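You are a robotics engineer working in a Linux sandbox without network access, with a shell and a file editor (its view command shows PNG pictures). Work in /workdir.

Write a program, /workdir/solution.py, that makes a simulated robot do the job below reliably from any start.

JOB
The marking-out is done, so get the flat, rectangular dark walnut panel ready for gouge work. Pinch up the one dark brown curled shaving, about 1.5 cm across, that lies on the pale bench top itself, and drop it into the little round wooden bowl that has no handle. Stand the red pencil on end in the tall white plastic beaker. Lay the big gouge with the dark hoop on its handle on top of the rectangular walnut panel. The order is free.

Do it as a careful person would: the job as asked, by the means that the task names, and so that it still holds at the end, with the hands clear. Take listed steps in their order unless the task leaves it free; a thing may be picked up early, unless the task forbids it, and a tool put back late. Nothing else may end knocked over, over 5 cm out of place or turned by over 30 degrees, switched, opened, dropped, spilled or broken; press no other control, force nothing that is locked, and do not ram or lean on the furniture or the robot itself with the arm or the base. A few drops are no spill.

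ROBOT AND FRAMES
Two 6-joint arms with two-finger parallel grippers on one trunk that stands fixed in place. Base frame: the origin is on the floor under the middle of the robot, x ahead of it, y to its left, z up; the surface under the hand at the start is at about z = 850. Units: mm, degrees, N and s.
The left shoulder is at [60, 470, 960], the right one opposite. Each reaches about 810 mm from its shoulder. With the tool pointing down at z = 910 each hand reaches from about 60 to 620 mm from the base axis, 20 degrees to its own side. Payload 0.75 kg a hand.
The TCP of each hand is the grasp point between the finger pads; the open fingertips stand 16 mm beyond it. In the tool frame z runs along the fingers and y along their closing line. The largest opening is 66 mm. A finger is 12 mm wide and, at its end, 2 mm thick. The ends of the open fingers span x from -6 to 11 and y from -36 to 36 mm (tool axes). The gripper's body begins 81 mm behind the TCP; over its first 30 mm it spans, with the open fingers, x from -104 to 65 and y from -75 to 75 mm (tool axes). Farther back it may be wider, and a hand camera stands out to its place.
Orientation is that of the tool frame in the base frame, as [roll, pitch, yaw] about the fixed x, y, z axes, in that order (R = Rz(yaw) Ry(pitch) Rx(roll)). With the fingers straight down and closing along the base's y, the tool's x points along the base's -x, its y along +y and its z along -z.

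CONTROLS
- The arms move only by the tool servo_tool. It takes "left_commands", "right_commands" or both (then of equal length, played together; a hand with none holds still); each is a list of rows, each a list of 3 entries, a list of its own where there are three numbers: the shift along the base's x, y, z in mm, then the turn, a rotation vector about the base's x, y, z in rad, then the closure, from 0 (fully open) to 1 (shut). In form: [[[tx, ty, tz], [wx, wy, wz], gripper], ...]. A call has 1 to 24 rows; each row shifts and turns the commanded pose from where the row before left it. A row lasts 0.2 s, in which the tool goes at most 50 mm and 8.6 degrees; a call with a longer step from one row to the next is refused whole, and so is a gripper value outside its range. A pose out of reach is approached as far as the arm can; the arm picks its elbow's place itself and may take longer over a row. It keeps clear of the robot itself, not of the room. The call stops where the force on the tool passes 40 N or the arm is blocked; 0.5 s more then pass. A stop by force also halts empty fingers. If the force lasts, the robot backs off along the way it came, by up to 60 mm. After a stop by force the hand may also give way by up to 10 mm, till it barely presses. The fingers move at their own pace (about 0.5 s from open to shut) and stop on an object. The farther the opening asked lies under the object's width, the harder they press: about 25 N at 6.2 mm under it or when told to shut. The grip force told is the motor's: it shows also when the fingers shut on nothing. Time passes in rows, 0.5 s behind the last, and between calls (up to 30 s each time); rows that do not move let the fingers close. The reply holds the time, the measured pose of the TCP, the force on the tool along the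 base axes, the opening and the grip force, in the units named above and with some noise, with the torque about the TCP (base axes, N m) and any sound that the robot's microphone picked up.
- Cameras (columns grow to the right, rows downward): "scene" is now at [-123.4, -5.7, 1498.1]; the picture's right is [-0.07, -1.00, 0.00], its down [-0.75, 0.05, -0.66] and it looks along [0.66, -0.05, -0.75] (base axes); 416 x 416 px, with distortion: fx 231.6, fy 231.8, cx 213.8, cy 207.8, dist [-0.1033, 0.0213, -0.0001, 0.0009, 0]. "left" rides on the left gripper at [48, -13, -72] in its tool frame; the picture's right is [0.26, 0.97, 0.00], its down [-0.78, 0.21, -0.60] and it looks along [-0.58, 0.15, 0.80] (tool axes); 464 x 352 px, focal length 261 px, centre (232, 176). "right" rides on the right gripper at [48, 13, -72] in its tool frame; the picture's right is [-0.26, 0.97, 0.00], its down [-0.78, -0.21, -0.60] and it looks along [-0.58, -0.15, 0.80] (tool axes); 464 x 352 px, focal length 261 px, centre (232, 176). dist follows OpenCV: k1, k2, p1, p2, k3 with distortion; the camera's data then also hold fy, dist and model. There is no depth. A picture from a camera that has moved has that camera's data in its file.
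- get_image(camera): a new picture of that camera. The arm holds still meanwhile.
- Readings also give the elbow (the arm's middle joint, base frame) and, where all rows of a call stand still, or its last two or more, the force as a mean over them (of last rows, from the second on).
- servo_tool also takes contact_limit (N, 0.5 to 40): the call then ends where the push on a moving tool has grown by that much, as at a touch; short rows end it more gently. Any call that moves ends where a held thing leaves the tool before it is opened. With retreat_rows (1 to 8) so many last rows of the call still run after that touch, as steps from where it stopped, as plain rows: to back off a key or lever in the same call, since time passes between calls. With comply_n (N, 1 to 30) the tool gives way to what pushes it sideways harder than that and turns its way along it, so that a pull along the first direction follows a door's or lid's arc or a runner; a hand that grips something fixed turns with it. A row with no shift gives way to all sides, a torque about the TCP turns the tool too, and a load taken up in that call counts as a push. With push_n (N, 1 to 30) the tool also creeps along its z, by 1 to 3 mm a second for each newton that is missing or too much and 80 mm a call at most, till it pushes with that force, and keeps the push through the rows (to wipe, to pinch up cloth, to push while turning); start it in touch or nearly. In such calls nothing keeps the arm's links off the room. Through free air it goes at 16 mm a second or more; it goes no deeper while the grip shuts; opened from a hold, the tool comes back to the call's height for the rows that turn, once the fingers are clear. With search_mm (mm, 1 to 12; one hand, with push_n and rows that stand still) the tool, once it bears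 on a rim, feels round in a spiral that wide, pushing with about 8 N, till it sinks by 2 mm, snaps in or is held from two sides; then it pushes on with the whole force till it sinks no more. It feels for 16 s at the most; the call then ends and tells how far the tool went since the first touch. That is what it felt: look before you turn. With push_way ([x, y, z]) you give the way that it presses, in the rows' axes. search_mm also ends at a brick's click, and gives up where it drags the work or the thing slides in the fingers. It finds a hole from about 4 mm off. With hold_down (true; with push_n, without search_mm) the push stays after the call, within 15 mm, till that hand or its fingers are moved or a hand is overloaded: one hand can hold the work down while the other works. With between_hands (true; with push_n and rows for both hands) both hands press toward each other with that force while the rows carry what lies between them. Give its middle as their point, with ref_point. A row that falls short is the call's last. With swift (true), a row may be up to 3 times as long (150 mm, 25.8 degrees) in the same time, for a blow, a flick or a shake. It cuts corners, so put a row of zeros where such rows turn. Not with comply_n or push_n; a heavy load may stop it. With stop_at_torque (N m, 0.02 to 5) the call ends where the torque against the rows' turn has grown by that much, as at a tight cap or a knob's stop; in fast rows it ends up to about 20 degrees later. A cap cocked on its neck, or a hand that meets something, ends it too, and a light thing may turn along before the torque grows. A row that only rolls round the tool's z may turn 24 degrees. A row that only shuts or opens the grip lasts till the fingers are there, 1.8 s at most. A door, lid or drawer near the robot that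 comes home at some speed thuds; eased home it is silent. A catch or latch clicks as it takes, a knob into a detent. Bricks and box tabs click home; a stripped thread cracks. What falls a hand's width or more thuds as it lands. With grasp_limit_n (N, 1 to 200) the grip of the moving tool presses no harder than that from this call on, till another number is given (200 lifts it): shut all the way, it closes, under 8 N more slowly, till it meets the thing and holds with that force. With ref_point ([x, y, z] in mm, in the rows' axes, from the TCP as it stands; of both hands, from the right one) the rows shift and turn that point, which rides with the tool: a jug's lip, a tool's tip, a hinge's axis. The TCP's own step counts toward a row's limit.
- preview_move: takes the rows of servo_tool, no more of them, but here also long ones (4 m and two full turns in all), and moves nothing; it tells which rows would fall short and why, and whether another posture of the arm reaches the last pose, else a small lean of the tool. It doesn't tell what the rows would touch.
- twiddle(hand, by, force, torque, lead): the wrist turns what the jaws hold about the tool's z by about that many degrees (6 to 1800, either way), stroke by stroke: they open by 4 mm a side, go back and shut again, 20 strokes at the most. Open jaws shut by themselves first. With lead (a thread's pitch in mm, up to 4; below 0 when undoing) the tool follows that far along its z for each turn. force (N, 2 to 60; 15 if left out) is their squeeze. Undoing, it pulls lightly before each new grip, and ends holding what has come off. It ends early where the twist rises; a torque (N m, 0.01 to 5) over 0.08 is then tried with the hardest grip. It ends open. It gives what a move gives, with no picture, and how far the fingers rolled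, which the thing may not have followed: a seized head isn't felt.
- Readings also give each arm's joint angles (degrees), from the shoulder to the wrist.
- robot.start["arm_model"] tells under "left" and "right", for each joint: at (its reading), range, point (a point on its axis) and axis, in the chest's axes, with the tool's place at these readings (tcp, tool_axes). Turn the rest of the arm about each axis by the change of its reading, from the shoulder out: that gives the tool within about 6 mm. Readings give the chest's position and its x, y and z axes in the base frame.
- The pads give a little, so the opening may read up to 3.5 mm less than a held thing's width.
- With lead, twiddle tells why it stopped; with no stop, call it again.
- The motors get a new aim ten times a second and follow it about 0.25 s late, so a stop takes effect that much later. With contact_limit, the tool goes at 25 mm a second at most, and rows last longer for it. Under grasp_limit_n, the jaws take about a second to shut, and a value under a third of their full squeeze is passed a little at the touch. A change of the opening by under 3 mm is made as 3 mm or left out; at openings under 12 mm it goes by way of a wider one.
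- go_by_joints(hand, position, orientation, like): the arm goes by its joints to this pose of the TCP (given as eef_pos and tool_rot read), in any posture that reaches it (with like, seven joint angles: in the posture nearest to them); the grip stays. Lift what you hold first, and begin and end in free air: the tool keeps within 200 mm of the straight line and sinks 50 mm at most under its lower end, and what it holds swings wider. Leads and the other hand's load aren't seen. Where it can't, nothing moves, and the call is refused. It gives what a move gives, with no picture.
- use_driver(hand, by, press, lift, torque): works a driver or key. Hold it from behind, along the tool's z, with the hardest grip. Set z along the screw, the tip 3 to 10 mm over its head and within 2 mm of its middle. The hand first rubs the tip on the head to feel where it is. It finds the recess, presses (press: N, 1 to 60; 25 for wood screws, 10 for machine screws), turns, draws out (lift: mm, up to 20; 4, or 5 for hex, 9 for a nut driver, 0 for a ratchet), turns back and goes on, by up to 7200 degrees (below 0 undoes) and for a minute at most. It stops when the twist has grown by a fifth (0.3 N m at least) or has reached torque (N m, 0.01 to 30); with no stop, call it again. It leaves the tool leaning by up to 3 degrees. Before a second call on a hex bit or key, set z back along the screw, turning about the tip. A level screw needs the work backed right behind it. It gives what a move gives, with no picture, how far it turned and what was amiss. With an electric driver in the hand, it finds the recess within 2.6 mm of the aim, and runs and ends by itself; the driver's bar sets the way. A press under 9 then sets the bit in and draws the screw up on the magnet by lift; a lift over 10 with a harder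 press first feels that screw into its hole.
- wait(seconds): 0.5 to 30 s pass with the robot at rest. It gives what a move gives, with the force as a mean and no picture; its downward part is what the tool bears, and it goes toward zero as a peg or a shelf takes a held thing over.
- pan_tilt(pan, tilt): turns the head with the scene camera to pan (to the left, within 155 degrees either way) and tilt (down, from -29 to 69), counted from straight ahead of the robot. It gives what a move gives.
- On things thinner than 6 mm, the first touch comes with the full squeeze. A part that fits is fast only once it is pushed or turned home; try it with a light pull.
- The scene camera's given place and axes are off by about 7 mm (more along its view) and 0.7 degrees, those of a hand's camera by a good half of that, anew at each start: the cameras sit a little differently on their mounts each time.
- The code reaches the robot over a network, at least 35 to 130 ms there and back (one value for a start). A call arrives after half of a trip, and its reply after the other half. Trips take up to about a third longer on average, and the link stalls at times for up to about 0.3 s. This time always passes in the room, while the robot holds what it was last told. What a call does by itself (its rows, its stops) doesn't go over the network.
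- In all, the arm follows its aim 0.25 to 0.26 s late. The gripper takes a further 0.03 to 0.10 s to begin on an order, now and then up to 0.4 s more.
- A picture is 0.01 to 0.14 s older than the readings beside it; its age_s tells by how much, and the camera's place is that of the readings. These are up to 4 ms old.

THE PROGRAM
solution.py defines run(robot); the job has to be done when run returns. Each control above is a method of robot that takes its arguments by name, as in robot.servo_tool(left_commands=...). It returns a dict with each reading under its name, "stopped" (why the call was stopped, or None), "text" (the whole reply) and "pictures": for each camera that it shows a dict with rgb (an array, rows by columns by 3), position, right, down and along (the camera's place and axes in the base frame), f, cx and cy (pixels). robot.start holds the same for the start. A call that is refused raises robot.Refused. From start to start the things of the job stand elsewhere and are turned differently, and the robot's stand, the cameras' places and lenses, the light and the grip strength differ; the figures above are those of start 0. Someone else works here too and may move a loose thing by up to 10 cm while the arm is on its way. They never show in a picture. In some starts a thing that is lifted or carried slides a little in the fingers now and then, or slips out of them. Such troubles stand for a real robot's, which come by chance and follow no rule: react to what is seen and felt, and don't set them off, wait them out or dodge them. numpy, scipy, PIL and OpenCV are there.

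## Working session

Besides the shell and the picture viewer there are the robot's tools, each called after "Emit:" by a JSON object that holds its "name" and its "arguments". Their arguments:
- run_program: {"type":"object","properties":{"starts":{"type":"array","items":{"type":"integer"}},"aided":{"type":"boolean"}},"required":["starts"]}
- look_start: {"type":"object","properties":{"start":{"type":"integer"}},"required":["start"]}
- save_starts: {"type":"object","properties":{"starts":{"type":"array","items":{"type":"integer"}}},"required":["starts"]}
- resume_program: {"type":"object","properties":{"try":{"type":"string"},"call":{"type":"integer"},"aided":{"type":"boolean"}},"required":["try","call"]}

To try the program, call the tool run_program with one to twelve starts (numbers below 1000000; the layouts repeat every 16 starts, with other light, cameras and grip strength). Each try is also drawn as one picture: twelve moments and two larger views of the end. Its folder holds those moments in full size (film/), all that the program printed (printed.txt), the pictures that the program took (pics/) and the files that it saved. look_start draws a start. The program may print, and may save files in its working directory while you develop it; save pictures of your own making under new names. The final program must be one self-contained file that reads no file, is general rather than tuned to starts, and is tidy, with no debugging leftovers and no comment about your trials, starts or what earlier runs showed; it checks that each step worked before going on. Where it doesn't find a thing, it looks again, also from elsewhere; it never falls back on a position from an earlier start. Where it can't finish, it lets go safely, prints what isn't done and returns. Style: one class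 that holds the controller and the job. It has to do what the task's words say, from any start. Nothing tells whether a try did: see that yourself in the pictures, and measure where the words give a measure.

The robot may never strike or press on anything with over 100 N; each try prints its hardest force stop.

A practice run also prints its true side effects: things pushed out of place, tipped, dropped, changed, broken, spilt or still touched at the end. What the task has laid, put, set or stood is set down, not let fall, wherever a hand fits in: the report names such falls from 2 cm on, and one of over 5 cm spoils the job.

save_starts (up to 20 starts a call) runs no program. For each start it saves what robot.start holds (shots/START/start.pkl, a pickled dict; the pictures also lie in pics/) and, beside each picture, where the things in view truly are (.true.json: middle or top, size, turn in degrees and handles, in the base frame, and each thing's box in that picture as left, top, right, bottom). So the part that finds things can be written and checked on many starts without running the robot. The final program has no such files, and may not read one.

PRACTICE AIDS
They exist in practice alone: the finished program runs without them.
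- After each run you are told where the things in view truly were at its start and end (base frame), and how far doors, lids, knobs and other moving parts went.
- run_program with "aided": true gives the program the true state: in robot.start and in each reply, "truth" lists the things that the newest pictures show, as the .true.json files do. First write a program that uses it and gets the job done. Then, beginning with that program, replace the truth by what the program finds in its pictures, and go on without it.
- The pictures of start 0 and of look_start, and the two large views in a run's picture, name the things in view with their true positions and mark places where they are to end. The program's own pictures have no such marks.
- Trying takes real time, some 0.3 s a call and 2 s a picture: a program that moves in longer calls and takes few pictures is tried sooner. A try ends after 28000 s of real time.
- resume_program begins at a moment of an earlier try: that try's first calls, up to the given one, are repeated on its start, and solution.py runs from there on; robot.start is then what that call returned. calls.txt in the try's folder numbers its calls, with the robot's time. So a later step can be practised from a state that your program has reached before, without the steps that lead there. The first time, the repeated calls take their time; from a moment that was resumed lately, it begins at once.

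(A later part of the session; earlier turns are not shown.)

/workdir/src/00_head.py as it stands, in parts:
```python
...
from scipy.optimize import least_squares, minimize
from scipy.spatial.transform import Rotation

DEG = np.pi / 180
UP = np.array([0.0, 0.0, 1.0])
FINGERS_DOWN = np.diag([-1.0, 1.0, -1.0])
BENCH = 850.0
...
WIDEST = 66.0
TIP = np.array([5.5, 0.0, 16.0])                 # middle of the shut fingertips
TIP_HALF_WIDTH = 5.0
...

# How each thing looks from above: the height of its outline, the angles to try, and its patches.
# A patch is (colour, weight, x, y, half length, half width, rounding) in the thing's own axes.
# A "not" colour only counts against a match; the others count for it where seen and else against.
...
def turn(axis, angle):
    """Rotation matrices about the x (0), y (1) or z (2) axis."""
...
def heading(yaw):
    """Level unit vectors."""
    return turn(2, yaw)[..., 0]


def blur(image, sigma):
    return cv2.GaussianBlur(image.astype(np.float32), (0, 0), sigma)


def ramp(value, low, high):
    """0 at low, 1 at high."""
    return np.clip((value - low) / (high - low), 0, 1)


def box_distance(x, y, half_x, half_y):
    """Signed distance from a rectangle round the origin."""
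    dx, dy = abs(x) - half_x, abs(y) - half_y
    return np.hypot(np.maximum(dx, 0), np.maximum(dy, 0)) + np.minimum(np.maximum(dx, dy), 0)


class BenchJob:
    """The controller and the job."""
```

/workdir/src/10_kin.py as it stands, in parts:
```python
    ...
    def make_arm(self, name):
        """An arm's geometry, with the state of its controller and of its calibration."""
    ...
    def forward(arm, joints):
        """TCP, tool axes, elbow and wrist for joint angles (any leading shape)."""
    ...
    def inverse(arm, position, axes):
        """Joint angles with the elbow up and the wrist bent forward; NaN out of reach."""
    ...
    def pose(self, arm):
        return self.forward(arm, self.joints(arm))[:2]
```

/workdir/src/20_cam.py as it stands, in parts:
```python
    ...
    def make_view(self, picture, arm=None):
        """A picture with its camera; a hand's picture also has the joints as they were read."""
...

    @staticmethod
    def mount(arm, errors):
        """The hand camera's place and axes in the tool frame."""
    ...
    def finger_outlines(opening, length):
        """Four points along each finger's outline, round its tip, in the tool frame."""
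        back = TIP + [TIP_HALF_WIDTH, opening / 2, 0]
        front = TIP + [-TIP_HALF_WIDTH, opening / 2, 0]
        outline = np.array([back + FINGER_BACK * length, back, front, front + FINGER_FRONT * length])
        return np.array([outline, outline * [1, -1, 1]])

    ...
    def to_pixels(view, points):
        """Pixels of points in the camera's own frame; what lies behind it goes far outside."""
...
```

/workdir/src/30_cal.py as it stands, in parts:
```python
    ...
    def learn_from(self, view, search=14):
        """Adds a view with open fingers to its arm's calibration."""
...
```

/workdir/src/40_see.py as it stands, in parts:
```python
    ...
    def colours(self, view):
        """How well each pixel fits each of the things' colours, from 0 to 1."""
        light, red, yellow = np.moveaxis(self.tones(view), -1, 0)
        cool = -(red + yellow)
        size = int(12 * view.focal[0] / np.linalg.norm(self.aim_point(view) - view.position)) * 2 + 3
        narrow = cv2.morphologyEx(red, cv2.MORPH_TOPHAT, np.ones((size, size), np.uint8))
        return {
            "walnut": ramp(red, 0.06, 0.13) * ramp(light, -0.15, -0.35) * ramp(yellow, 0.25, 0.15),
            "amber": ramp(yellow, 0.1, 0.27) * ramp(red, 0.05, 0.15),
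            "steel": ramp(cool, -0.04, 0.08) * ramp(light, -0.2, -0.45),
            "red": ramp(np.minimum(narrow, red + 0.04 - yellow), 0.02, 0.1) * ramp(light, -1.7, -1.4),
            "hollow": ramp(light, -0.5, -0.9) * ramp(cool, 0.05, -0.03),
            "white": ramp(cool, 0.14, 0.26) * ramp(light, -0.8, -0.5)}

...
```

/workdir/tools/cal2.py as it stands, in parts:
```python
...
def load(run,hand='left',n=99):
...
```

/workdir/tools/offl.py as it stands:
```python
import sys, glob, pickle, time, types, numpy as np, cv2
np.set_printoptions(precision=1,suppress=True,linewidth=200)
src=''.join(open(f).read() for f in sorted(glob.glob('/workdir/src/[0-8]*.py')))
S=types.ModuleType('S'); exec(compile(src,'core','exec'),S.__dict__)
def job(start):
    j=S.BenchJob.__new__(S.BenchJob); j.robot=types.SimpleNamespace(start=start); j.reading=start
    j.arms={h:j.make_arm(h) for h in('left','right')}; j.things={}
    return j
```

```bash
cd /workdir && python3 - <<'E'
s=open('src/40_see.py').read()
s=s.replace('''ramp(cool, 0.05, -0.03),''','''ramp(cool, 0.05, -0.03) * ramp(yellow, 0.24, 0.15),''')
open('src/40_see.py','w').write(s)
s=open('src/00_head.py').read()
s=s.replace("from scipy.spatial.transform","from scipy.sparse.csgraph import dijkstra\nfrom scipy.spatial.transform")
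s=s.replace('''
# How each thing looks''','''HAND_BALLS = np.array([                          # x, y, z and radius of the gripper's body and cameras
    [0, -50, -96, 26], [0, 0, -96, 26], [0, 50, -96, 26], [48, 0, -85, 22],
    [-80, 0, -118, 30], [0, 0, -135, 36], [0, 0, -200, 45]], float)
FINGER_BALLS = 24                                # so many of an arm's balls trace its fingers
PARK = np.array([280.0, 500.0, 1160.0])          # the left hand's; the right one's lies opposite

# The things: half length, half width, rounding and height of the room that each takes up.
SOLIDS = {"panel": (100, 65, 0, 22), "gouge": (100, 0, 16, 31), "pencil": (84, 0, 4, 8),
          "bowl": (0, 0, 32, 29), "beaker": (0, 0, 46, 165)}
CLUTTER_HEIGHT = 105                             # allowed for whatever stands beyond the things
BEAKER_FLOOR = 4.0
PENCIL_GRIP, PENCIL_HALF = 62.0, 87.0            # from the middle of its red paint
GOUGE_GRIP, HANDLE_AXIS = -16.0, 14.0            # from its middle, and over the bench

# How each thing looks''')
s=s.replace('''def blur(''','''def tool_axes(yaw, pitch=0.0, roll=0.0):
    """Fingers down, closing across the heading yaw, pitched back along it and rolled round it."""
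    return turn(2, yaw) @ turn(0, roll) @ turn(1, pitch) @ FINGERS_DOWN


def choices(*values):
    """Every combination of the values, as one flat array for each."""
    return [grid.ravel() for grid in np.meshgrid(*values, indexing="ij")]


def wrap(angle, period=2 * np.pi):
    return (angle + period / 2) % period - period / 2


def blur(''')
open('src/00_head.py','w').write(s)
s=open('src/20_cam.py').read()
s=s.replace('''    @staticmethod
    def mount(''','''    def hand_view(self, arm):
        view = self.make_view(self.robot.get_image(camera=arm.name)["pictures"][arm.name], arm)
        if arm.tips is not None and view.opening > WIDEST - 3:
            self.learn_from(view)
        return view

    def scene_view(self):
        """A picture from the head, with the arms and their loads masked out."""
        view = self.make_view(self.robot.get_image(camera="scene")["pictures"]["scene"])
        for arm in self.arms.values():
            centres, radii = self.balls(arm, self.joints(arm), arm.opening, arm.load)
            local = (centres - self.scene_shift - view.position) @ view.axes
            for pixel, size in zip(self.to_pixels(view, local), (radii + 14) * view.focal[0] / local[:, 2]):
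                cv2.circle(view.free, pixel.round().astype(int), max(int(size), 1), 0, -1)
        return view

    @staticmethod
    def mount(''')
open('src/20_cam.py','w').write(s)
E
cat > src/05_init.py <<'E'
    def __init__(self, robot):
        self.robot = robot
        self.reading = robot.start
        self.arms = {name: self.make_arm(name) for name in ("left", "right")}
        self.things = {}                     # where each thing is believed to be
        self.scene_shift = np.zeros(3)       # from the head camera's places to the hands'
        self.random = np.random.default_rng(0)

E
cat > src/50_plan.py <<'E'
    # ------------------------------------------------------------------ planning

    def balls(self, arm, joints, opening, load=None):
        """Centres and radii of balls that cover the fingers, the hand, the arm and its load."""
        position, axes, elbow, wrist = self.forward(arm, joints)
        outline = self.finger_outlines(opening + 4, 62)
        share = np.linspace(0, 1, 6)[:, None, None, None]
        fingers = (outline[:, 1:3] + share * (outline[:, [0, 3]] - outline[:, 1:3])).reshape(-1, 3)
        roots = [[15, side * (opening / 2 + 18), -60, 18] for side in (-1, 1)]
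        carried = np.zeros((0, 4)) if load is None else load.balls
        local = np.vstack([np.column_stack([fingers, np.full(FINGER_BALLS, 2.0)]), roots, HAND_BALLS, carried])
        hand = position[..., None, :] + local[:, :3] @ np.swapaxes(axes, -1, -2)
        share = np.linspace(0, 0.85, 7)[:, None]
        links = [elbow[..., None, :] + share * (end - elbow)[..., None, :] for end in (wrist, arm.shoulder)]
        return np.concatenate([hand] + links, axis=-2), np.concatenate([local[:, 3], np.full(14, 34.0)])

    def clearance(self, arm, joints, opening, load=None, ignore=()):
        """How far an arm keeps from everything. Ignoring "bench" lets only its fingers go there."""
        centres, radii = self.balls(arm, joints, opening, load)
        height = centres[..., 2] - BENCH
        gap = height.copy()
        if "bench" in ignore:
            gap[..., :FINGER_BALLS] = np.inf

        def keep_from(level_gap, top):
            over = height - top
            inside = np.minimum(np.maximum(level_gap, over), 0)
            np.minimum(gap, np.hypot(np.maximum(level_gap, 0), np.maximum(over, 0)) + inside, out=gap)

        for name, (half_x, half_y, rounding, top) in SOLIDS.items():
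            thing = self.things.get(name)
            if thing and name not in ignore and not (load and load.name == name):
                x, y, _ = np.moveaxis((centres - thing.place) @ turn(2, thing.yaw), -1, 0)
                level_gap = box_distance(x, y, half_x, half_y) - rounding
                hollow = "inside " + name in ignore
                keep_from(abs(level_gap + 1.5) - 1.5 if hollow else level_gap, top + thing.place[2] - BENCH)
        far = max([540] + [thing.place[0] for thing in self.things.values()]) + 65
        keep_from(far - centres[..., 0], CLUTTER_HEIGHT)
        keep_from(centres[..., 1] * np.sign(arm.shoulder[1]) + PARK[1] - 90, 1000)
        return (gap - radii).min(axis=-1)

    @staticmethod
    def strain(arm, joints):
        """A cost for awkward postures; infinite for those that the arm cannot hold."""
        margin = np.minimum(joints - arm.limits[0], arm.limits[1] - joints).min(axis=-1) / DEG
        bend, wrist = (joints[..., 2] - arm.kink) / DEG, joints[..., 4] / DEG
        cost = ramp(margin, 20, 0) ** 2 + 3 * ramp(bend, 45, 15) ** 2 + 2 * ramp(wrist, 45, 15) ** 2
        return np.where((margin > 4) & (bend > 16) & (wrist > 16), cost, np.inf)

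    def cost(self, arm, position, axes, opening, least, load=None, ignore=()):
        """What poses cost in strain and nearness; infinite where the clearance is under least."""
        joints = self.inverse(arm, position, axes)
        cost = self.strain(arm, joints)
        fine = np.isfinite(cost)
        gap = self.clearance(arm, joints[fine], opening, load, ignore)
        cost[fine] += np.where(gap >= least, 3 * ramp(gap, least + 22, least) ** 2, np.inf)
        return cost

    def route(self, arm, goal):
        """Postures that lead to the goal by straight joint moves, well clear of everything."""
        def gaps(joints):
            return self.clearance(arm, joints, arm.opening, arm.load)

        ends = np.array([self.joints(arm), goal])
        tightest = gaps(ends).min()
        if gaps(np.linspace(*ends, 60)).min() >= min(35, tightest - 2):
            return [goal]
        position, axes = self.forward(arm, ends)[:2]
        nodes = [ends]
        for rise, back in product((30, 70, 140, 220), (0, 0.6)):
            inward = (arm.shoulder - position) * [1, 1, 0]
            inward *= back * rise / np.linalg.norm(inward, axis=1, keepdims=True)
            nodes.append(self.inverse(arm, position + rise * UP + inward, axes))
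        spare = ends[0] + self.random.random((300, 1)) * (ends[1] - ends[0])
        spare += self.random.normal(size=(300, 6)) * np.array([15, 20, 20, 20, 20, 20]) * DEG
        nodes = np.vstack(nodes + [spare])
        fine = np.isfinite(self.strain(arm, nodes)) & (gaps(nodes) > min(35, tightest))
        fine[:2] = True
        nodes = nodes[fine][:40]
        costs = np.zeros((len(nodes),) * 2)
        for i, node in enumerate(nodes[:-1]):
            gap = gaps(np.linspace(node, nodes[i + 1:], 36))
            length = np.linalg.norm((nodes[i + 1:] - node) * [3, 3, 2, 1, 1, 0.5], axis=1) + 0.15
            costs[i, i + 1:] = np.where(gap.min(axis=0) >= min(12, tightest - 2),
                                        length * (1 + 30 * (ramp(gap, 35, 0) ** 2).mean(axis=0)), 0)
        total, before = dijkstra(costs, directed=False, indices=0, return_predecessors=True)
        if np.isinf(total[1]):
            raise RuntimeError("no clear way for the %s arm" % arm.name)
        way = [1]
        while before[way[0]] > 0:
            way.insert(0, before[way[0]])
        return nodes[way]

    def plan_look(self, arm, target, distance, slant=None):
        """A posture whose camera shows the target; slant asks for a yaw (from outward) and a pitch."""
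        outward = np.arctan2(*(target - arm.shoulder)[1::-1])
        yaw, pitch, roll, further = choices(np.arange(-165, 180, 15) * DEG, np.arange(-30, 36, 10) * DEG,
                                            np.array([-15, 0, 15]) * DEG, [0, 40, 90, 150])
        axes = tool_axes(outward + yaw, pitch, roll)
        shut = arm.opening < WIDEST - 10
        sight = axes @ arm.lens_axes @ [0, -0.42 if shut else -0.27, 1]
        sight /= np.linalg.norm(sight, axis=1, keepdims=True)
        position = target - sight * (distance + further)[:, None] - axes @ arm.lens
        cost = self.cost(arm, position, axes, arm.opening, 25 if arm.tips is not None else 55, arm.load)
        cost += further / 60 + 4 * abs(roll)
        if slant:
            cost += 3 * abs(yaw - slant[0] * DEG) + 8 * abs(pitch - slant[1] * DEG)
        else:
            moved = np.nan_to_num(self.inverse(arm, position, axes) - self.joints(arm))
            cost += 12 * (1 + sight[:, 2]) + 0.4 * np.linalg.norm(moved, axis=1)
        best = cost.argmin()
        return self.inverse(arm, position[best], axes[best]) if np.isfinite(cost[best]) else None

    def pick_cost(self, arm, name, position, axes, opening):
        """What it costs to hover over these grasps with open fingers, take hold and lift."""
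        own = ("bench", name)
        return (self.cost(arm, position, axes, opening, 4, ignore=own)
                + self.cost(arm, position - HOVER * axes[..., 2], axes, WIDEST, 4, ignore=own) / 2
                + self.cost(arm, position + LIFT * UP, axes, opening, 4, ignore=own) / 2)

    @staticmethod
    def best_grasp(cost, position, axes, **more):
        best = cost.argmin()
        return Record(cost=cost[best], position=position[best], axes=axes[best],
                      **{key: value[best] for key, value in more.items()})

    def plan_shaving_grasp(self, arm, shaving):
        flip, skew, pitch = choices([0, np.pi], np.arange(-90, 90, 15) * DEG, np.arange(-20, 21, 10) * DEG)
        axes = tool_axes(shaving.yaw + flip + skew, pitch)
        position = shaving.place + (TIP_HALF_WIDTH * abs(np.sin(pitch)))[:, None] * UP - axes @ TIP
        cost = self.pick_cost(arm, "shaving", position, axes, SHAVING_OPENING) + 5 * abs(skew) + 8 * abs(pitch)
        cost += 0.3 * abs(np.nan_to_num(self.inverse(arm, position, axes)[:, 5]))
        return self.best_grasp(cost, position, axes)

    @staticmethod
    def held_pencil(angle, grip, length):
        """A pencil that runs from grip in the tool frame, at angle from the tool's z toward its x."""
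        way = np.array([np.sin(angle), 0, np.cos(angle)])
        points = grip + np.linspace(length - 2 * PENCIL_HALF, length, 10)[:, None] * way
        return Record(name="pencil", angle=angle, grip=grip, length=length, end=points[-1],
                      balls=np.column_stack([points, np.full(10, 4.0)]))

    def plan_insertion(self, arm, load):
        """The pose that stands the held pencil on the beaker's floor, leaning away from the hand."""
        yaw, lean = choices(np.arange(0, 360, 10) * DEG, np.array([4, 7, 10]) * DEG)
        axes = tool_axes(yaw, lean - load.angle)
        beaker = self.things["beaker"].place
        position = beaker + BEAKER_FLOOR * UP - axes @ load.end
        cost = (self.cost(arm, position, axes, PENCIL_RELEASE, 0, ignore=("inside beaker", "pencil"))
                + self.cost(arm, position + OVER_RIM * UP, axes, 8, 12, load))
        return self.best_grasp(cost, position, axes)

    def plan_pencil_grasp(self, arm, pencil):
        """A slanting grasp near one end, with the rest of the pencil in view of the hand's camera."""
        flip, pitch, inset = choices([0, np.pi], np.array([20, 25, 30, 35, 40]) * DEG, [0, 8])
        axes = tool_axes(pencil.yaw + flip, pitch)
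        grip = PENCIL_GRIP - inset
        point = pencil.place + grip[:, None] * heading(pencil.yaw + flip) + 4 * UP
        depth = (4 - TIP_HALF_WIDTH * np.sin(pitch)) / np.cos(pitch)
        pinch = TIP - depth[:, None] * UP
        position = point - np.einsum("nij,nj->ni", axes, pinch)
        loads = [self.held_pencil(np.pi / 2 - a, p, g + PENCIL_HALF) for a, p, g in zip(pitch, pinch, grip)]
        cost = self.pick_cost(arm, "pencil", position, axes, PENCIL_OPENING)
        cost += 5 * abs(pitch - 30 * DEG) + inset / 8
        for i in np.flatnonzero(np.isfinite(cost)):
            cost[i] += self.plan_insertion(arm, loads[i]).cost
        return self.best_grasp(cost, position, axes, load=loads)

    @staticmethod
    def held_gouge(gouge, position, axes):
        """The gouge as a load, when it is taken where it lies by a tool in this pose."""
        points = gouge.place + HANDLE_AXIS * UP + np.linspace(-102, 102, 9)[:, None] * heading(gouge.yaw)
        return Record(name="gouge", balls=np.column_stack([(points - position) @ axes, np.full(9, 15.0)]),
                      foot=(gouge.place - position) @ axes, axes=turn(2, -gouge.yaw) @ axes)

    def plan_laying(self, arm, load):
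        """The pose that lays the held gouge along the panel, the same side up as it lay before."""
        panel = self.things["panel"]
        flip, skew, aside = choices([0, np.pi], np.arange(-30, 31, 10) * DEG, [0, -15, 15])
        axes = turn(2, panel.yaw + flip + skew) @ load.axes
        middle = panel.place + SOLIDS["panel"][3] * UP + aside[:, None] * heading(panel.yaw + np.pi / 2)
        position = middle - axes @ load.foot
        own = ("panel", "gouge")
        cost = (self.cost(arm, position, axes, GOUGE_OPENING, 8, ignore=own)
                + self.cost(arm, position + LIFT * UP, axes, 30, 10, load) / 2
                + self.cost(arm, position - HOVER * axes[..., 2], axes, GOUGE_OPENING, 8, ignore=own) / 2)
        cost += 2 * skew ** 2 + abs(aside) / 10
        return self.best_grasp(cost + 0.2 * abs(wrap(panel.yaw + flip + skew - self.things["gouge"].yaw)),
                               position, axes)

    def plan_gouge_grasp(self, arm, gouge):
        """A grasp round the handle near the balance point, slanting no more than the reach needs."""
        flip, pitch, roll, along = choices([0, np.pi], np.arange(-40, 41, 5) * DEG,
                                           np.arange(-30, 31, 5) * DEG, GOUGE_GRIP - np.array([0, 12, 24]))
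        axes = tool_axes(gouge.yaw + flip, pitch, roll)
        room = HANDLE_AXIS - 1.5 - (GOUGE_OPENING / 2 + 2) * abs(np.sin(roll))
        depth = (room / np.cos(roll) - TIP_HALF_WIDTH * abs(np.sin(pitch))) / np.cos(pitch)
        point = gouge.place + along[:, None] * heading(gouge.yaw) + HANDLE_AXIS * UP
        position = point - np.einsum("nij,nj->ni", axes, TIP - depth[:, None] * UP)
        cost = self.pick_cost(arm, "gouge", position, axes, GOUGE_OPENING)
        cost += 3 * pitch ** 2 + 3 * np.minimum(pitch, 0) ** 2 + 14 * roll ** 2 + (GOUGE_GRIP - along) / 12
        loads = [None] * len(cost)
        total = np.full(len(cost), np.inf)
        for i in np.argsort(cost):
            if cost[i] >= total.min():
                break
            loads[i] = self.held_gouge(gouge, position[i], axes[i])
            total[i] = cost[i] + self.plan_laying(arm, loads[i]).cost
        return self.best_grasp(total, position, axes, load=loads, dbg=np.c_[flip/DEG, pitch/DEG, roll/DEG, along, depth])

E
python3 - <<'E'
s=open('/workdir/src/00_head.py').read()
s=s.replace('''
# How each thing looks''','''HOVER, LIFT = 42.0, 40.0                         # back along the fingers before a grasp, and up after it
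OVER_RIM = 185.0                                 # the pencil's lift over its place in the beaker
SHAVING_OPENING, PENCIL_OPENING, PENCIL_RELEASE, GOUGE_OPENING = 24.0, 26.0, 18.0, 42.0

# How each thing looks''')
open('/workdir/src/00_head.py','w').write(s)
s=open('/workdir/tools/offl.py').read()
s=s[:s.index('def job')]+'''def job(start): return S.BenchJob(types.SimpleNamespace(start=start))
'''
open('/workdir/tools/offl.py','w').write(s)
E
cat > tools/t_plan.py <<'E'
import sys; sys.path.insert(0,'tools')
from offl import *
import json
np.set_printoptions(precision=0)
N={'panel':'walnut panel','gouge':'hooped carving gouge','pencil':'pencil','bowl':'small wooden bowl','beaker':'white plastic beaker'}
for s in range(16):
    d=pickle.load(open(f'shots/{s}/start.pkl','rb')); j=job(d); T={t['name']:t for t in json.load(open(f'shots/{s}/pics/000_scene.true.json'))['things']}
    for n in N: j.things[n]=S.Record(place=np.array(T[N[n]]['centre'][:2]+[850.]),yaw=np.radians(T[N[n]]['yaw']))
    o='%2d'%s; t0=time.time()
    for h,arm in j.arms.items():
        g=j.plan_gouge_grasp(arm,j.things['gouge']); o+=' | G%s %.1f'%(h[0],g.cost)
        if np.isfinite(g.cost): o+=' %s q3 %.0f'%(g.dbg,np.degrees(j.inverse(arm,g.position,g.axes))[2])
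    for h,arm in j.arms.items():
        g=j.plan_pencil_grasp(arm,j.things['pencil']); o+=' | P%s %.1f'%(h[0],g.cost)
        if np.isfinite(g.cost) and h=='right':
            i=j.plan_insertion(arm,g.load); q=j.inverse(arm,i.position,i.axes)
            o+=' a%.0f L%.0f %s ins %s gap %.0f'%(np.degrees(g.load.angle),g.load.length,np.degrees(j.inverse(arm,g.position,g.axes))[3:],np.degrees(q)[3:],j.clearance(arm,q,18,None,("inside beaker","pencil")))
    print(o,'%.1fs'%(time.time()-t0))
E
python3 tools/t_plan.py
```

```text
 0 | Gl 1.2 [180.  20.   0. -16.  11.] q3 54 | Gr 12.7 [  0.  40.  30. -16.  -3.] q3 59 | Pl inf | Pr inf 0.1s
 1 | Gl 6.1 [  0.  40. -20. -16.   2.] q3 41 | Gr 1.8 [180.  15.  15. -16.   6.] q3 54 | Pl inf | Pr inf 0.0s
 2 | Gl 2.0 [180.  35.  -5. -16.   9.] q3 52 | Gr 4.3 [  0.  35.  15. -16.   5.] q3 43 | Pl inf | Pr 4.6 a65 L149 [-15.  98. -36.] ins [ 65.  52. -99.] gap 2 0.1s
 3 | Gl 4.9 [  0.  35. -25. -16.   0.] q3 50 | Gr 4.3 [180.  25.  20. -16.   3.] q3 48 | Pl inf | Pr 3.8 a60 L149 [ -36.   28. -117.] ins [  53.   73. -103.] gap 5 0.1s
 4 | Gl 2.0 [  0.  10. -15. -16.   6.] q3 55 | Gr 9.6 [180.  40.  20. -40.   2.] q3 40 | Pl inf | Pr 2.8 a55 L149 [-46.  50. -77.] ins [-46.  55.  78.] gap 9 0.1s
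 5 | Gl 2.1 [180.  15. -15. -16.   6.] q3 53 | Gr inf | Pl inf | Pr 3.3 a55 L149 [-53.  31. -91.] ins [ 49.  58. -87.] gap 9 0.1s
 6 | Gl 2.3 [  0.  25. -15. -16.   5.] q3 52 | Gr inf | Pl inf | Pr 4.5 a60 L149 [ 36.  24. 121.] ins [-53.  50.  81.] gap 5 0.1s
 7 | Gl 2.3 [  0.  10. -20. -16.   4.] q3 56 | Gr inf | Pl inf | Pr 3.9 a60 L149 [ 17.  38. 147.] ins [ 55.  54. -87.] gap 5 0.1s
 8 | Gl 1.9 [  0.  25. -10. -16.   7.] q3 57 | Gr inf | Pl inf | Pr 2.8 a55 L149 [-42.  59. -67.] ins [-45.  45.  71.] gap 9 0.1s
 9 | Gl 9.5 [180.  40. -15. -40.   5.] q3 45 | Gr 3.3 [  0.  15.  10. -16.   8.] q3 57 | Pl inf | Pr 5.9 a70 L149 [  7.  28. 165.] ins [  81.   58. -117.] gap 2 0.1s
10 | Gl 7.7 [  0.  40. -25. -16.  -0.] q3 41 | Gr 1.9 [180.  15.  15. -16.   6.] q3 61 | Pl inf | Pr 3.6 a60 L149 [ -32.   30. -123.] ins [-57.  49.  89.] gap 5 0.1s
11 | Gl 2.4 [  0.  25. -15. -16.   5.] q3 52 | Gr inf | Pl inf | Pr inf 0.0s
12 | Gl 2.7 [180.  15. -20. -16.   4.] q3 54 | Gr inf | Pl inf | Pr 7.0 a70 L141 [ -14.   36. -146.] ins [  80.   61. -120.] gap 3 0.1s
13 | Gl 1.7 [180.   0. -15. -16.   7.] q3 62 | Gr inf | Pl inf | Pr 2.8 a55 L149 [-44.  52. -81.] ins [-48.  62.  87.] gap 9 0.1s
14 | Gl 10.3 [180.  30. -30. -40.  -2.] q3 39 | Gr 1.7 [  0.  15.  15. -16.   6.] q3 55 | Pl inf | Pr 3.0 a55 L149 [-18.  97. -30.] ins [-49.  59.  89.] gap 9 0.1s
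15 | Gl 2.8 [  0.  30. -15. -16.   5.] q3 52 | Gr 5.9 [  0. -10. -30. -16.   0.] q3 48 | Pl inf | Pr 6.3 a70 L149 [  -7.   25. -166.] ins [  75.   65. -112.] gap 2 0.1s
```

```bash
cd /workdir; ls -la . src tools runs; wc -l src/*; cat src/00_head.py src/05_init.py src/10_kin.py
```

```text
.:
total 44
drwxr-xr-x  9 agent agent 4096 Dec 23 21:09 .
drwxr-xr-x 22 root  root  4096 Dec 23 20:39 ..
drwxr-xr-x  2 agent agent 4096 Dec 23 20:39 pics
drwxr-xr-x 12 agent agent 4096 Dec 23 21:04 runs
drwxr-xr-x 38 agent agent 4096 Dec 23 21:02 shots
-rw-r--r--  1 agent agent 4559 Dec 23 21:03 solution.py
drwxr-xr-x  2 agent agent 4096 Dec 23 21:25 src
drwxr-xr-x  3 agent agent 4096 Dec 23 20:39 start0
drwxr-xr-x  2 agent agent 4096 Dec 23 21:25 tools
drwxr-xr-x  2 agent agent 4096 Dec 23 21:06 viz

runs:
total 48
drwxr-xr-x 12 agent agent 4096 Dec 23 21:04 .
drwxr-xr-x  9 agent agent 4096 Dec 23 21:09 ..
drwxr-xr-x  4 agent agent 4096 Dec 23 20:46 002_start0
drwxr-xr-x  4 agent agent 4096 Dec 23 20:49 003_start9
drwxr-xr-x  4 agent agent 4096 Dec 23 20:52 004_start0
drwxr-xr-x  4 agent agent 4096 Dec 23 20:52 004_start2
drwxr-xr-x  4 agent agent 4096 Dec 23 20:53 004_start5
drwxr-xr-x  4 agent agent 4096 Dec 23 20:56 005_start5
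drwxr-xr-x  4 agent agent 4096 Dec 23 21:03 007_start1
drwxr-xr-x  4 agent agent 4096 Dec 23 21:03 007_start18
drwxr-xr-x  4 agent agent 4096 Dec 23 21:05 008_start1
drwxr-xr-x  4 agent agent 4096 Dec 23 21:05 008_start18

src:
total 64
drwxr-xr-x 2 agent agent  4096 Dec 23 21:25 .
drwxr-xr-x 9 agent agent  4096 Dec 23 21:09 ..
-rw-r--r-- 1 agent agent  5377 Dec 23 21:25 00_head.py
-rw-r--r-- 1 agent agent   392 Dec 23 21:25 05_init.py
-rw-r--r-- 1 agent agent  3465 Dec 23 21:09 10_kin.py
-rw-r--r-- 1 agent agent  5842 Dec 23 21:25 20_cam.py
-rw-r--r-- 1 agent agent  5856 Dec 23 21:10 30_cal.py
-rw-r--r-- 1 agent agent  5360 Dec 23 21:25 40_see.py
-rw-r--r-- 1 agent agent 12831 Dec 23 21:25 50_plan.py

tools:
total 84
drwxr-xr-x 2 agent agent 4096 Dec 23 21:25 .
drwxr-xr-x 9 agent agent 4096 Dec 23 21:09 ..
-rw-r--r-- 1 agent agent 1010 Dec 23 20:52 cal1.py
-rw-r--r-- 1 agent agent 4223 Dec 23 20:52 cal2.py
-rw-r--r-- 1 agent agent  836 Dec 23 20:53 cal3.py
-rw-r--r-- 1 agent agent 2813 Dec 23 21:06 fing.py
-rw-r--r-- 1 agent agent  733 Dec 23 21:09 fing2.py
-rw-r--r-- 1 agent agent  996 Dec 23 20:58 fric.py
-rw-r--r-- 1 agent agent  604 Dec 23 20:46 grid.py
-rw-r--r-- 1 agent agent 1093 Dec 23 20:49 gview.py
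-rw-r--r-- 1 agent agent 1773 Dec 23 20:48 kin.py
-rw-r--r-- 1 agent agent  672 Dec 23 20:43 lay.py
-rw-r--r-- 1 agent agent  442 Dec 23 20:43 mont.py
-rw-r--r-- 1 agent agent  337 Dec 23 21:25 offl.py
-rw-r--r-- 1 agent agent 2047 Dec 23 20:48 probe_base.py
-rw-r--r-- 1 agent agent  766 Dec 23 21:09 t_cal.py
-rw-r--r-- 1 agent agent 1547 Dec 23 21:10 t_geo.py
-rw-r--r-- 1 agent agent 1272 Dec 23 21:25 t_plan.py
-rw-r--r-- 1 agent agent 1422 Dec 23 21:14 t_scene.py
-rw-r--r-- 1 agent agent 1824 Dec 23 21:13 t_tone.py
  118 src/00_head.py
    8 src/05_init.py
   65 src/10_kin.py
  104 src/20_cam.py
  110 src/30_cal.py
   84 src/40_see.py
  210 src/50_plan.py
  699 total
"""Gets the walnut panel ready for gouge work.

The shaving goes into the bowl, the pencil into the beaker and the gouge onto the panel.
Lengths are in mm, angles in radians, and places in the base frame unless a name says otherwise.
"""
from itertools import product
from types import SimpleNamespace as Record

import cv2
import numpy as np
from scipy.ndimage import map_coordinates
from scipy.optimize import least_squares, minimize
from scipy.sparse.csgraph import dijkstra
from scipy.spatial.transform import Rotation

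DEG = np.pi / 180
UP = np.array([0.0, 0.0, 1.0])
FINGERS_DOWN = np.diag([-1.0, 1.0, -1.0])
BENCH = 850.0

# The arm and its hand (tool axes).
JOINTS = [0, 1, 3, 4, 5, 6]                      # the readings that belong to real joints
JOINT_PLAY = np.array([0.15, 0.7, 0.48, 0.2, 0.25, 0.15]) * DEG    # lag from friction, each way
WIDEST = 66.0
TIP = np.array([5.5, 0.0, 16.0])                 # middle of the shut fingertips
TIP_HALF_WIDTH = 5.0
FINGER_BACK = np.array([0.2, 0.42, -1.0])        # a finger's outline, from its tip's +x corner
FINGER_FRONT = np.array([-0.35, 0.09, -1.0])     # and from its -x corner
HAND_BALLS = np.array([                          # x, y, z and radius of the gripper's body and cameras
    [0, -50, -96, 26], [0, 0, -96, 26], [0, 50, -96, 26], [48, 0, -85, 22],
    [-80, 0, -118, 30], [0, 0, -135, 36], [0, 0, -200, 45]], float)
FINGER_BALLS = 24                                # so many of an arm's balls trace its fingers
PARK = np.array([280.0, 500.0, 1160.0])          # the left hand's; the right one's lies opposite

# The things: half length, half width, rounding and height of the room that each takes up.
SOLIDS = {"panel": (100, 65, 0, 22), "gouge": (100, 0, 16, 31), "pencil": (84, 0, 4, 8),
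          "bowl": (0, 0, 32, 29), "beaker": (0, 0, 46, 165)}
CLUTTER_HEIGHT = 105                             # allowed for whatever stands beyond the things
BEAKER_FLOOR = 4.0
PENCIL_GRIP, PENCIL_HALF = 62.0, 87.0            # from the middle of its red paint
GOUGE_GRIP, HANDLE_AXIS = -16.0, 14.0            # from its middle, and over the bench
HOVER, LIFT = 42.0, 40.0                         # back along the fingers before a grasp, and up after it
OVER_RIM = 185.0                                 # the pencil's lift over its place in the beaker
SHAVING_OPENING, PENCIL_OPENING, PENCIL_RELEASE, GOUGE_OPENING = 24.0, 26.0, 18.0, 42.0

# How each thing looks from above: the height of its outline, the angles to try, and its patches.
# A patch is (colour, weight, x, y, half length, half width, rounding) in the thing's own axes.
# A "not" colour only counts against a match; the others count for it where seen and else against.
LOOKS = {
    "panel": (11, range(0, 180, 6), [
        ("walnut", 1, 0, 0, 100, 65, 0),
        ("not walnut", 0.7, 0, 0, 100, 65, 15), ("not walnut", -0.7, 0, 0, 100, 65, 0)]),
    "gouge": (14, range(0, 360, 6), [
        ("amber", 1, -48, 0, 50, 13, 0), ("steel", 0.7, -105, 0, 7, 14, 0), ("steel", 0.6, 56, 0, 54, 12, 0),
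        ("not amber", 0.5, -48, 0, 50, 13, 12), ("not amber", -0.5, -48, 0, 50, 13, 0),
        ("not steel", 0.3, 56, 26, 54, 10, 0), ("not steel", 0.3, 56, -26, 54, 10, 0)]),
    "pencil": (4, range(0, 180, 3), [
        ("red", 1, 0, 0, 67, 3.5, 0), ("not red", 0.1, 0, 0, 67, 3.5, 10), ("not red", -0.1, 0, 0, 67, 3.5, 0),
        ("not walnut", 0.4, 0, 12, 67, 3.5, 0), ("not walnut", 0.4, 0, -12, 67, 3.5, 0)]),
    "bowl": (29, [0], [
        ("hollow", 1, 0, 0, 0, 0, 26), ("not hollow", -0.2, 0, 0, 0, 0, 26),
        ("not hollow", 0.8, 0, 0, 0, 0, 62), ("not hollow", -0.6, 0, 0, 0, 0, 42)]),
    "beaker": (165, [0], [
        ("white", 1, 0, 0, 0, 0, 45), ("white", -0.8, 0, 0, 0, 0, 30),
        ("not white", 0.7, 0, 0, 0, 0, 56), ("not white", -0.7, 0, 0, 0, 0, 45)]),
}
WORK_CENTRE, WORK_HALF = np.array([430.0, 30.0]), np.array([230.0, 530.0])    # where the arms reach


def turn(axis, angle):
    """Rotation matrices about the x (0), y (1) or z (2) axis."""
    angle = np.asarray(angle, float)
    i, j = (axis + 1) % 3, (axis + 2) % 3
    matrix = np.zeros(angle.shape + (3, 3))
    matrix[..., axis, axis] = 1
    matrix[..., i, i] = matrix[..., j, j] = np.cos(angle)
    matrix[..., j, i] = np.sin(angle)
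    matrix[..., i, j] = -np.sin(angle)
    return matrix


def heading(yaw):
    """Level unit vectors."""
    return turn(2, yaw)[..., 0]


def tool_axes(yaw, pitch=0.0, roll=0.0):
    """Fingers down, closing across the heading yaw, pitched back along it and rolled round it."""
    return turn(2, yaw) @ turn(0, roll) @ turn(1, pitch) @ FINGERS_DOWN


def choices(*values):
    """Every combination of the values, as one flat array for each."""
    return [grid.ravel() for grid in np.meshgrid(*values, indexing="ij")]


def wrap(angle, period=2 * np.pi):
    return (angle + period / 2) % period - period / 2


def blur(image, sigma):
    return cv2.GaussianBlur(image.astype(np.float32), (0, 0), sigma)


def ramp(value, low, high):
    """0 at low, 1 at high."""
    return np.clip((value - low) / (high - low), 0, 1)


def box_distance(x, y, half_x, half_y):
    """Signed distance from a rectangle round the origin."""
    dx, dy = abs(x) - half_x, abs(y) - half_y
    return np.hypot(np.maximum(dx, 0), np.maximum(dy, 0)) + np.minimum(np.maximum(dx, dy), 0)


class BenchJob:
    """The controller and the job."""

    def __init__(self, robot):
        self.robot = robot
        self.reading = robot.start
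        self.arms = {name: self.make_arm(name) for name in ("left", "right")}
        self.things = {}                     # where each thing is believed to be
        self.scene_shift = np.zeros(3)       # from the head camera's places to the hands'
        self.random = np.random.default_rng(0)

    # ------------------------------------------------------------------ kinematics

    def make_arm(self, name):
        """An arm's geometry, with the state of its controller and of its calibration."""
        start = self.robot.start
        model = start["arm_model"][name]
        points = np.array(model["point"])
        sense = np.sign(model["axis"][0][2])
        upper = turn(2, -sense * model["at"][0] * DEG) @ (points[3] - points[1])
        position, axes = self.read_pose(name)
        picture = start["pictures"][name]
        return Record(
            name=name, sense=sense, shoulder=points[1] + start["chest position"],
            upper=np.linalg.norm(upper), fore=np.linalg.norm(points[5] - points[3]),
            hand=np.linalg.norm(model["tcp"] - points[5]),
            kink=np.arctan2(upper[0], upper[2]) - model["at"][1] * DEG,
            limits=np.array(model["range"])[JOINTS].T * DEG,
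            lens=axes.T @ (picture["position"] - position),
            lens_axes=axes.T @ np.column_stack([picture[k] for k in ("right", "down", "along")]),
            command=(position, axes), side=np.zeros(6), bias=np.zeros(6), opening=WIDEST, load=None,
            errors=np.zeros(12), tips=None, views=[], ties=[])

    @staticmethod
    def forward(arm, joints):
        """TCP, tool axes, elbow and wrist for joint angles (any leading shape)."""
        q = np.moveaxis(joints, -1, 0)
        base = turn(2, arm.sense * q[0])
        elbow = arm.shoulder + (base @ turn(1, q[1] + arm.kink))[..., 2] * arm.upper
        fore = base @ turn(1, q[1] + q[2])
        wrist = elbow + fore[..., 2] * arm.fore
        axes = fore @ turn(2, arm.sense * q[3]) @ turn(1, q[4]) @ turn(2, arm.sense * q[5])
        return wrist + axes[..., 2] * arm.hand, axes, elbow, wrist

    @staticmethod
    def inverse(arm, position, axes):
        """Joint angles with the elbow up and the wrist bent forward; NaN out of reach."""
        span = position - axes[..., 2] * arm.hand - arm.shoulder
        length = np.linalg.norm(span, axis=-1)
        yaw = np.arctan2(span[..., 1], span[..., 0])
        slope = np.arccos(span[..., 2] / length)
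        excess = arm.upper ** 2 - arm.fore ** 2
        with np.errstate(invalid="ignore"):
            upper = slope - np.arccos((length ** 2 + excess) / (2 * arm.upper * length))
            fore = slope + np.arccos((length ** 2 - excess) / (2 * arm.fore * length))
        wrist = np.swapaxes(turn(2, yaw) @ turn(1, fore), -1, -2) @ axes
        return np.stack([arm.sense * yaw, upper - arm.kink, fore - upper + arm.kink,
                         arm.sense * np.arctan2(wrist[..., 1, 2], wrist[..., 0, 2]),
                         np.arccos(np.clip(wrist[..., 2, 2], -1, 1)),
                         arm.sense * np.arctan2(wrist[..., 2, 1], -wrist[..., 2, 0])], axis=-1)

    def read_pose(self, name):
        angles = self.reading[name + "_tool_rot"]
        return (np.array(self.reading[name + "_eef_pos"], float),
                Rotation.from_euler("xyz", angles, degrees=True).as_matrix())

    def joints(self, arm):
        """The true joint angles: the readings, corrected by the calibration."""
        joints = self.inverse(arm, *self.read_pose(arm.name))
        if np.isnan(joints).any():
            joints = np.array(self.reading[arm.name + "_joint angles"])[JOINTS] * DEG
        return joints + arm.errors[:6]

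    def pose(self, arm):
        return self.forward(arm, self.joints(arm))[:2]
```

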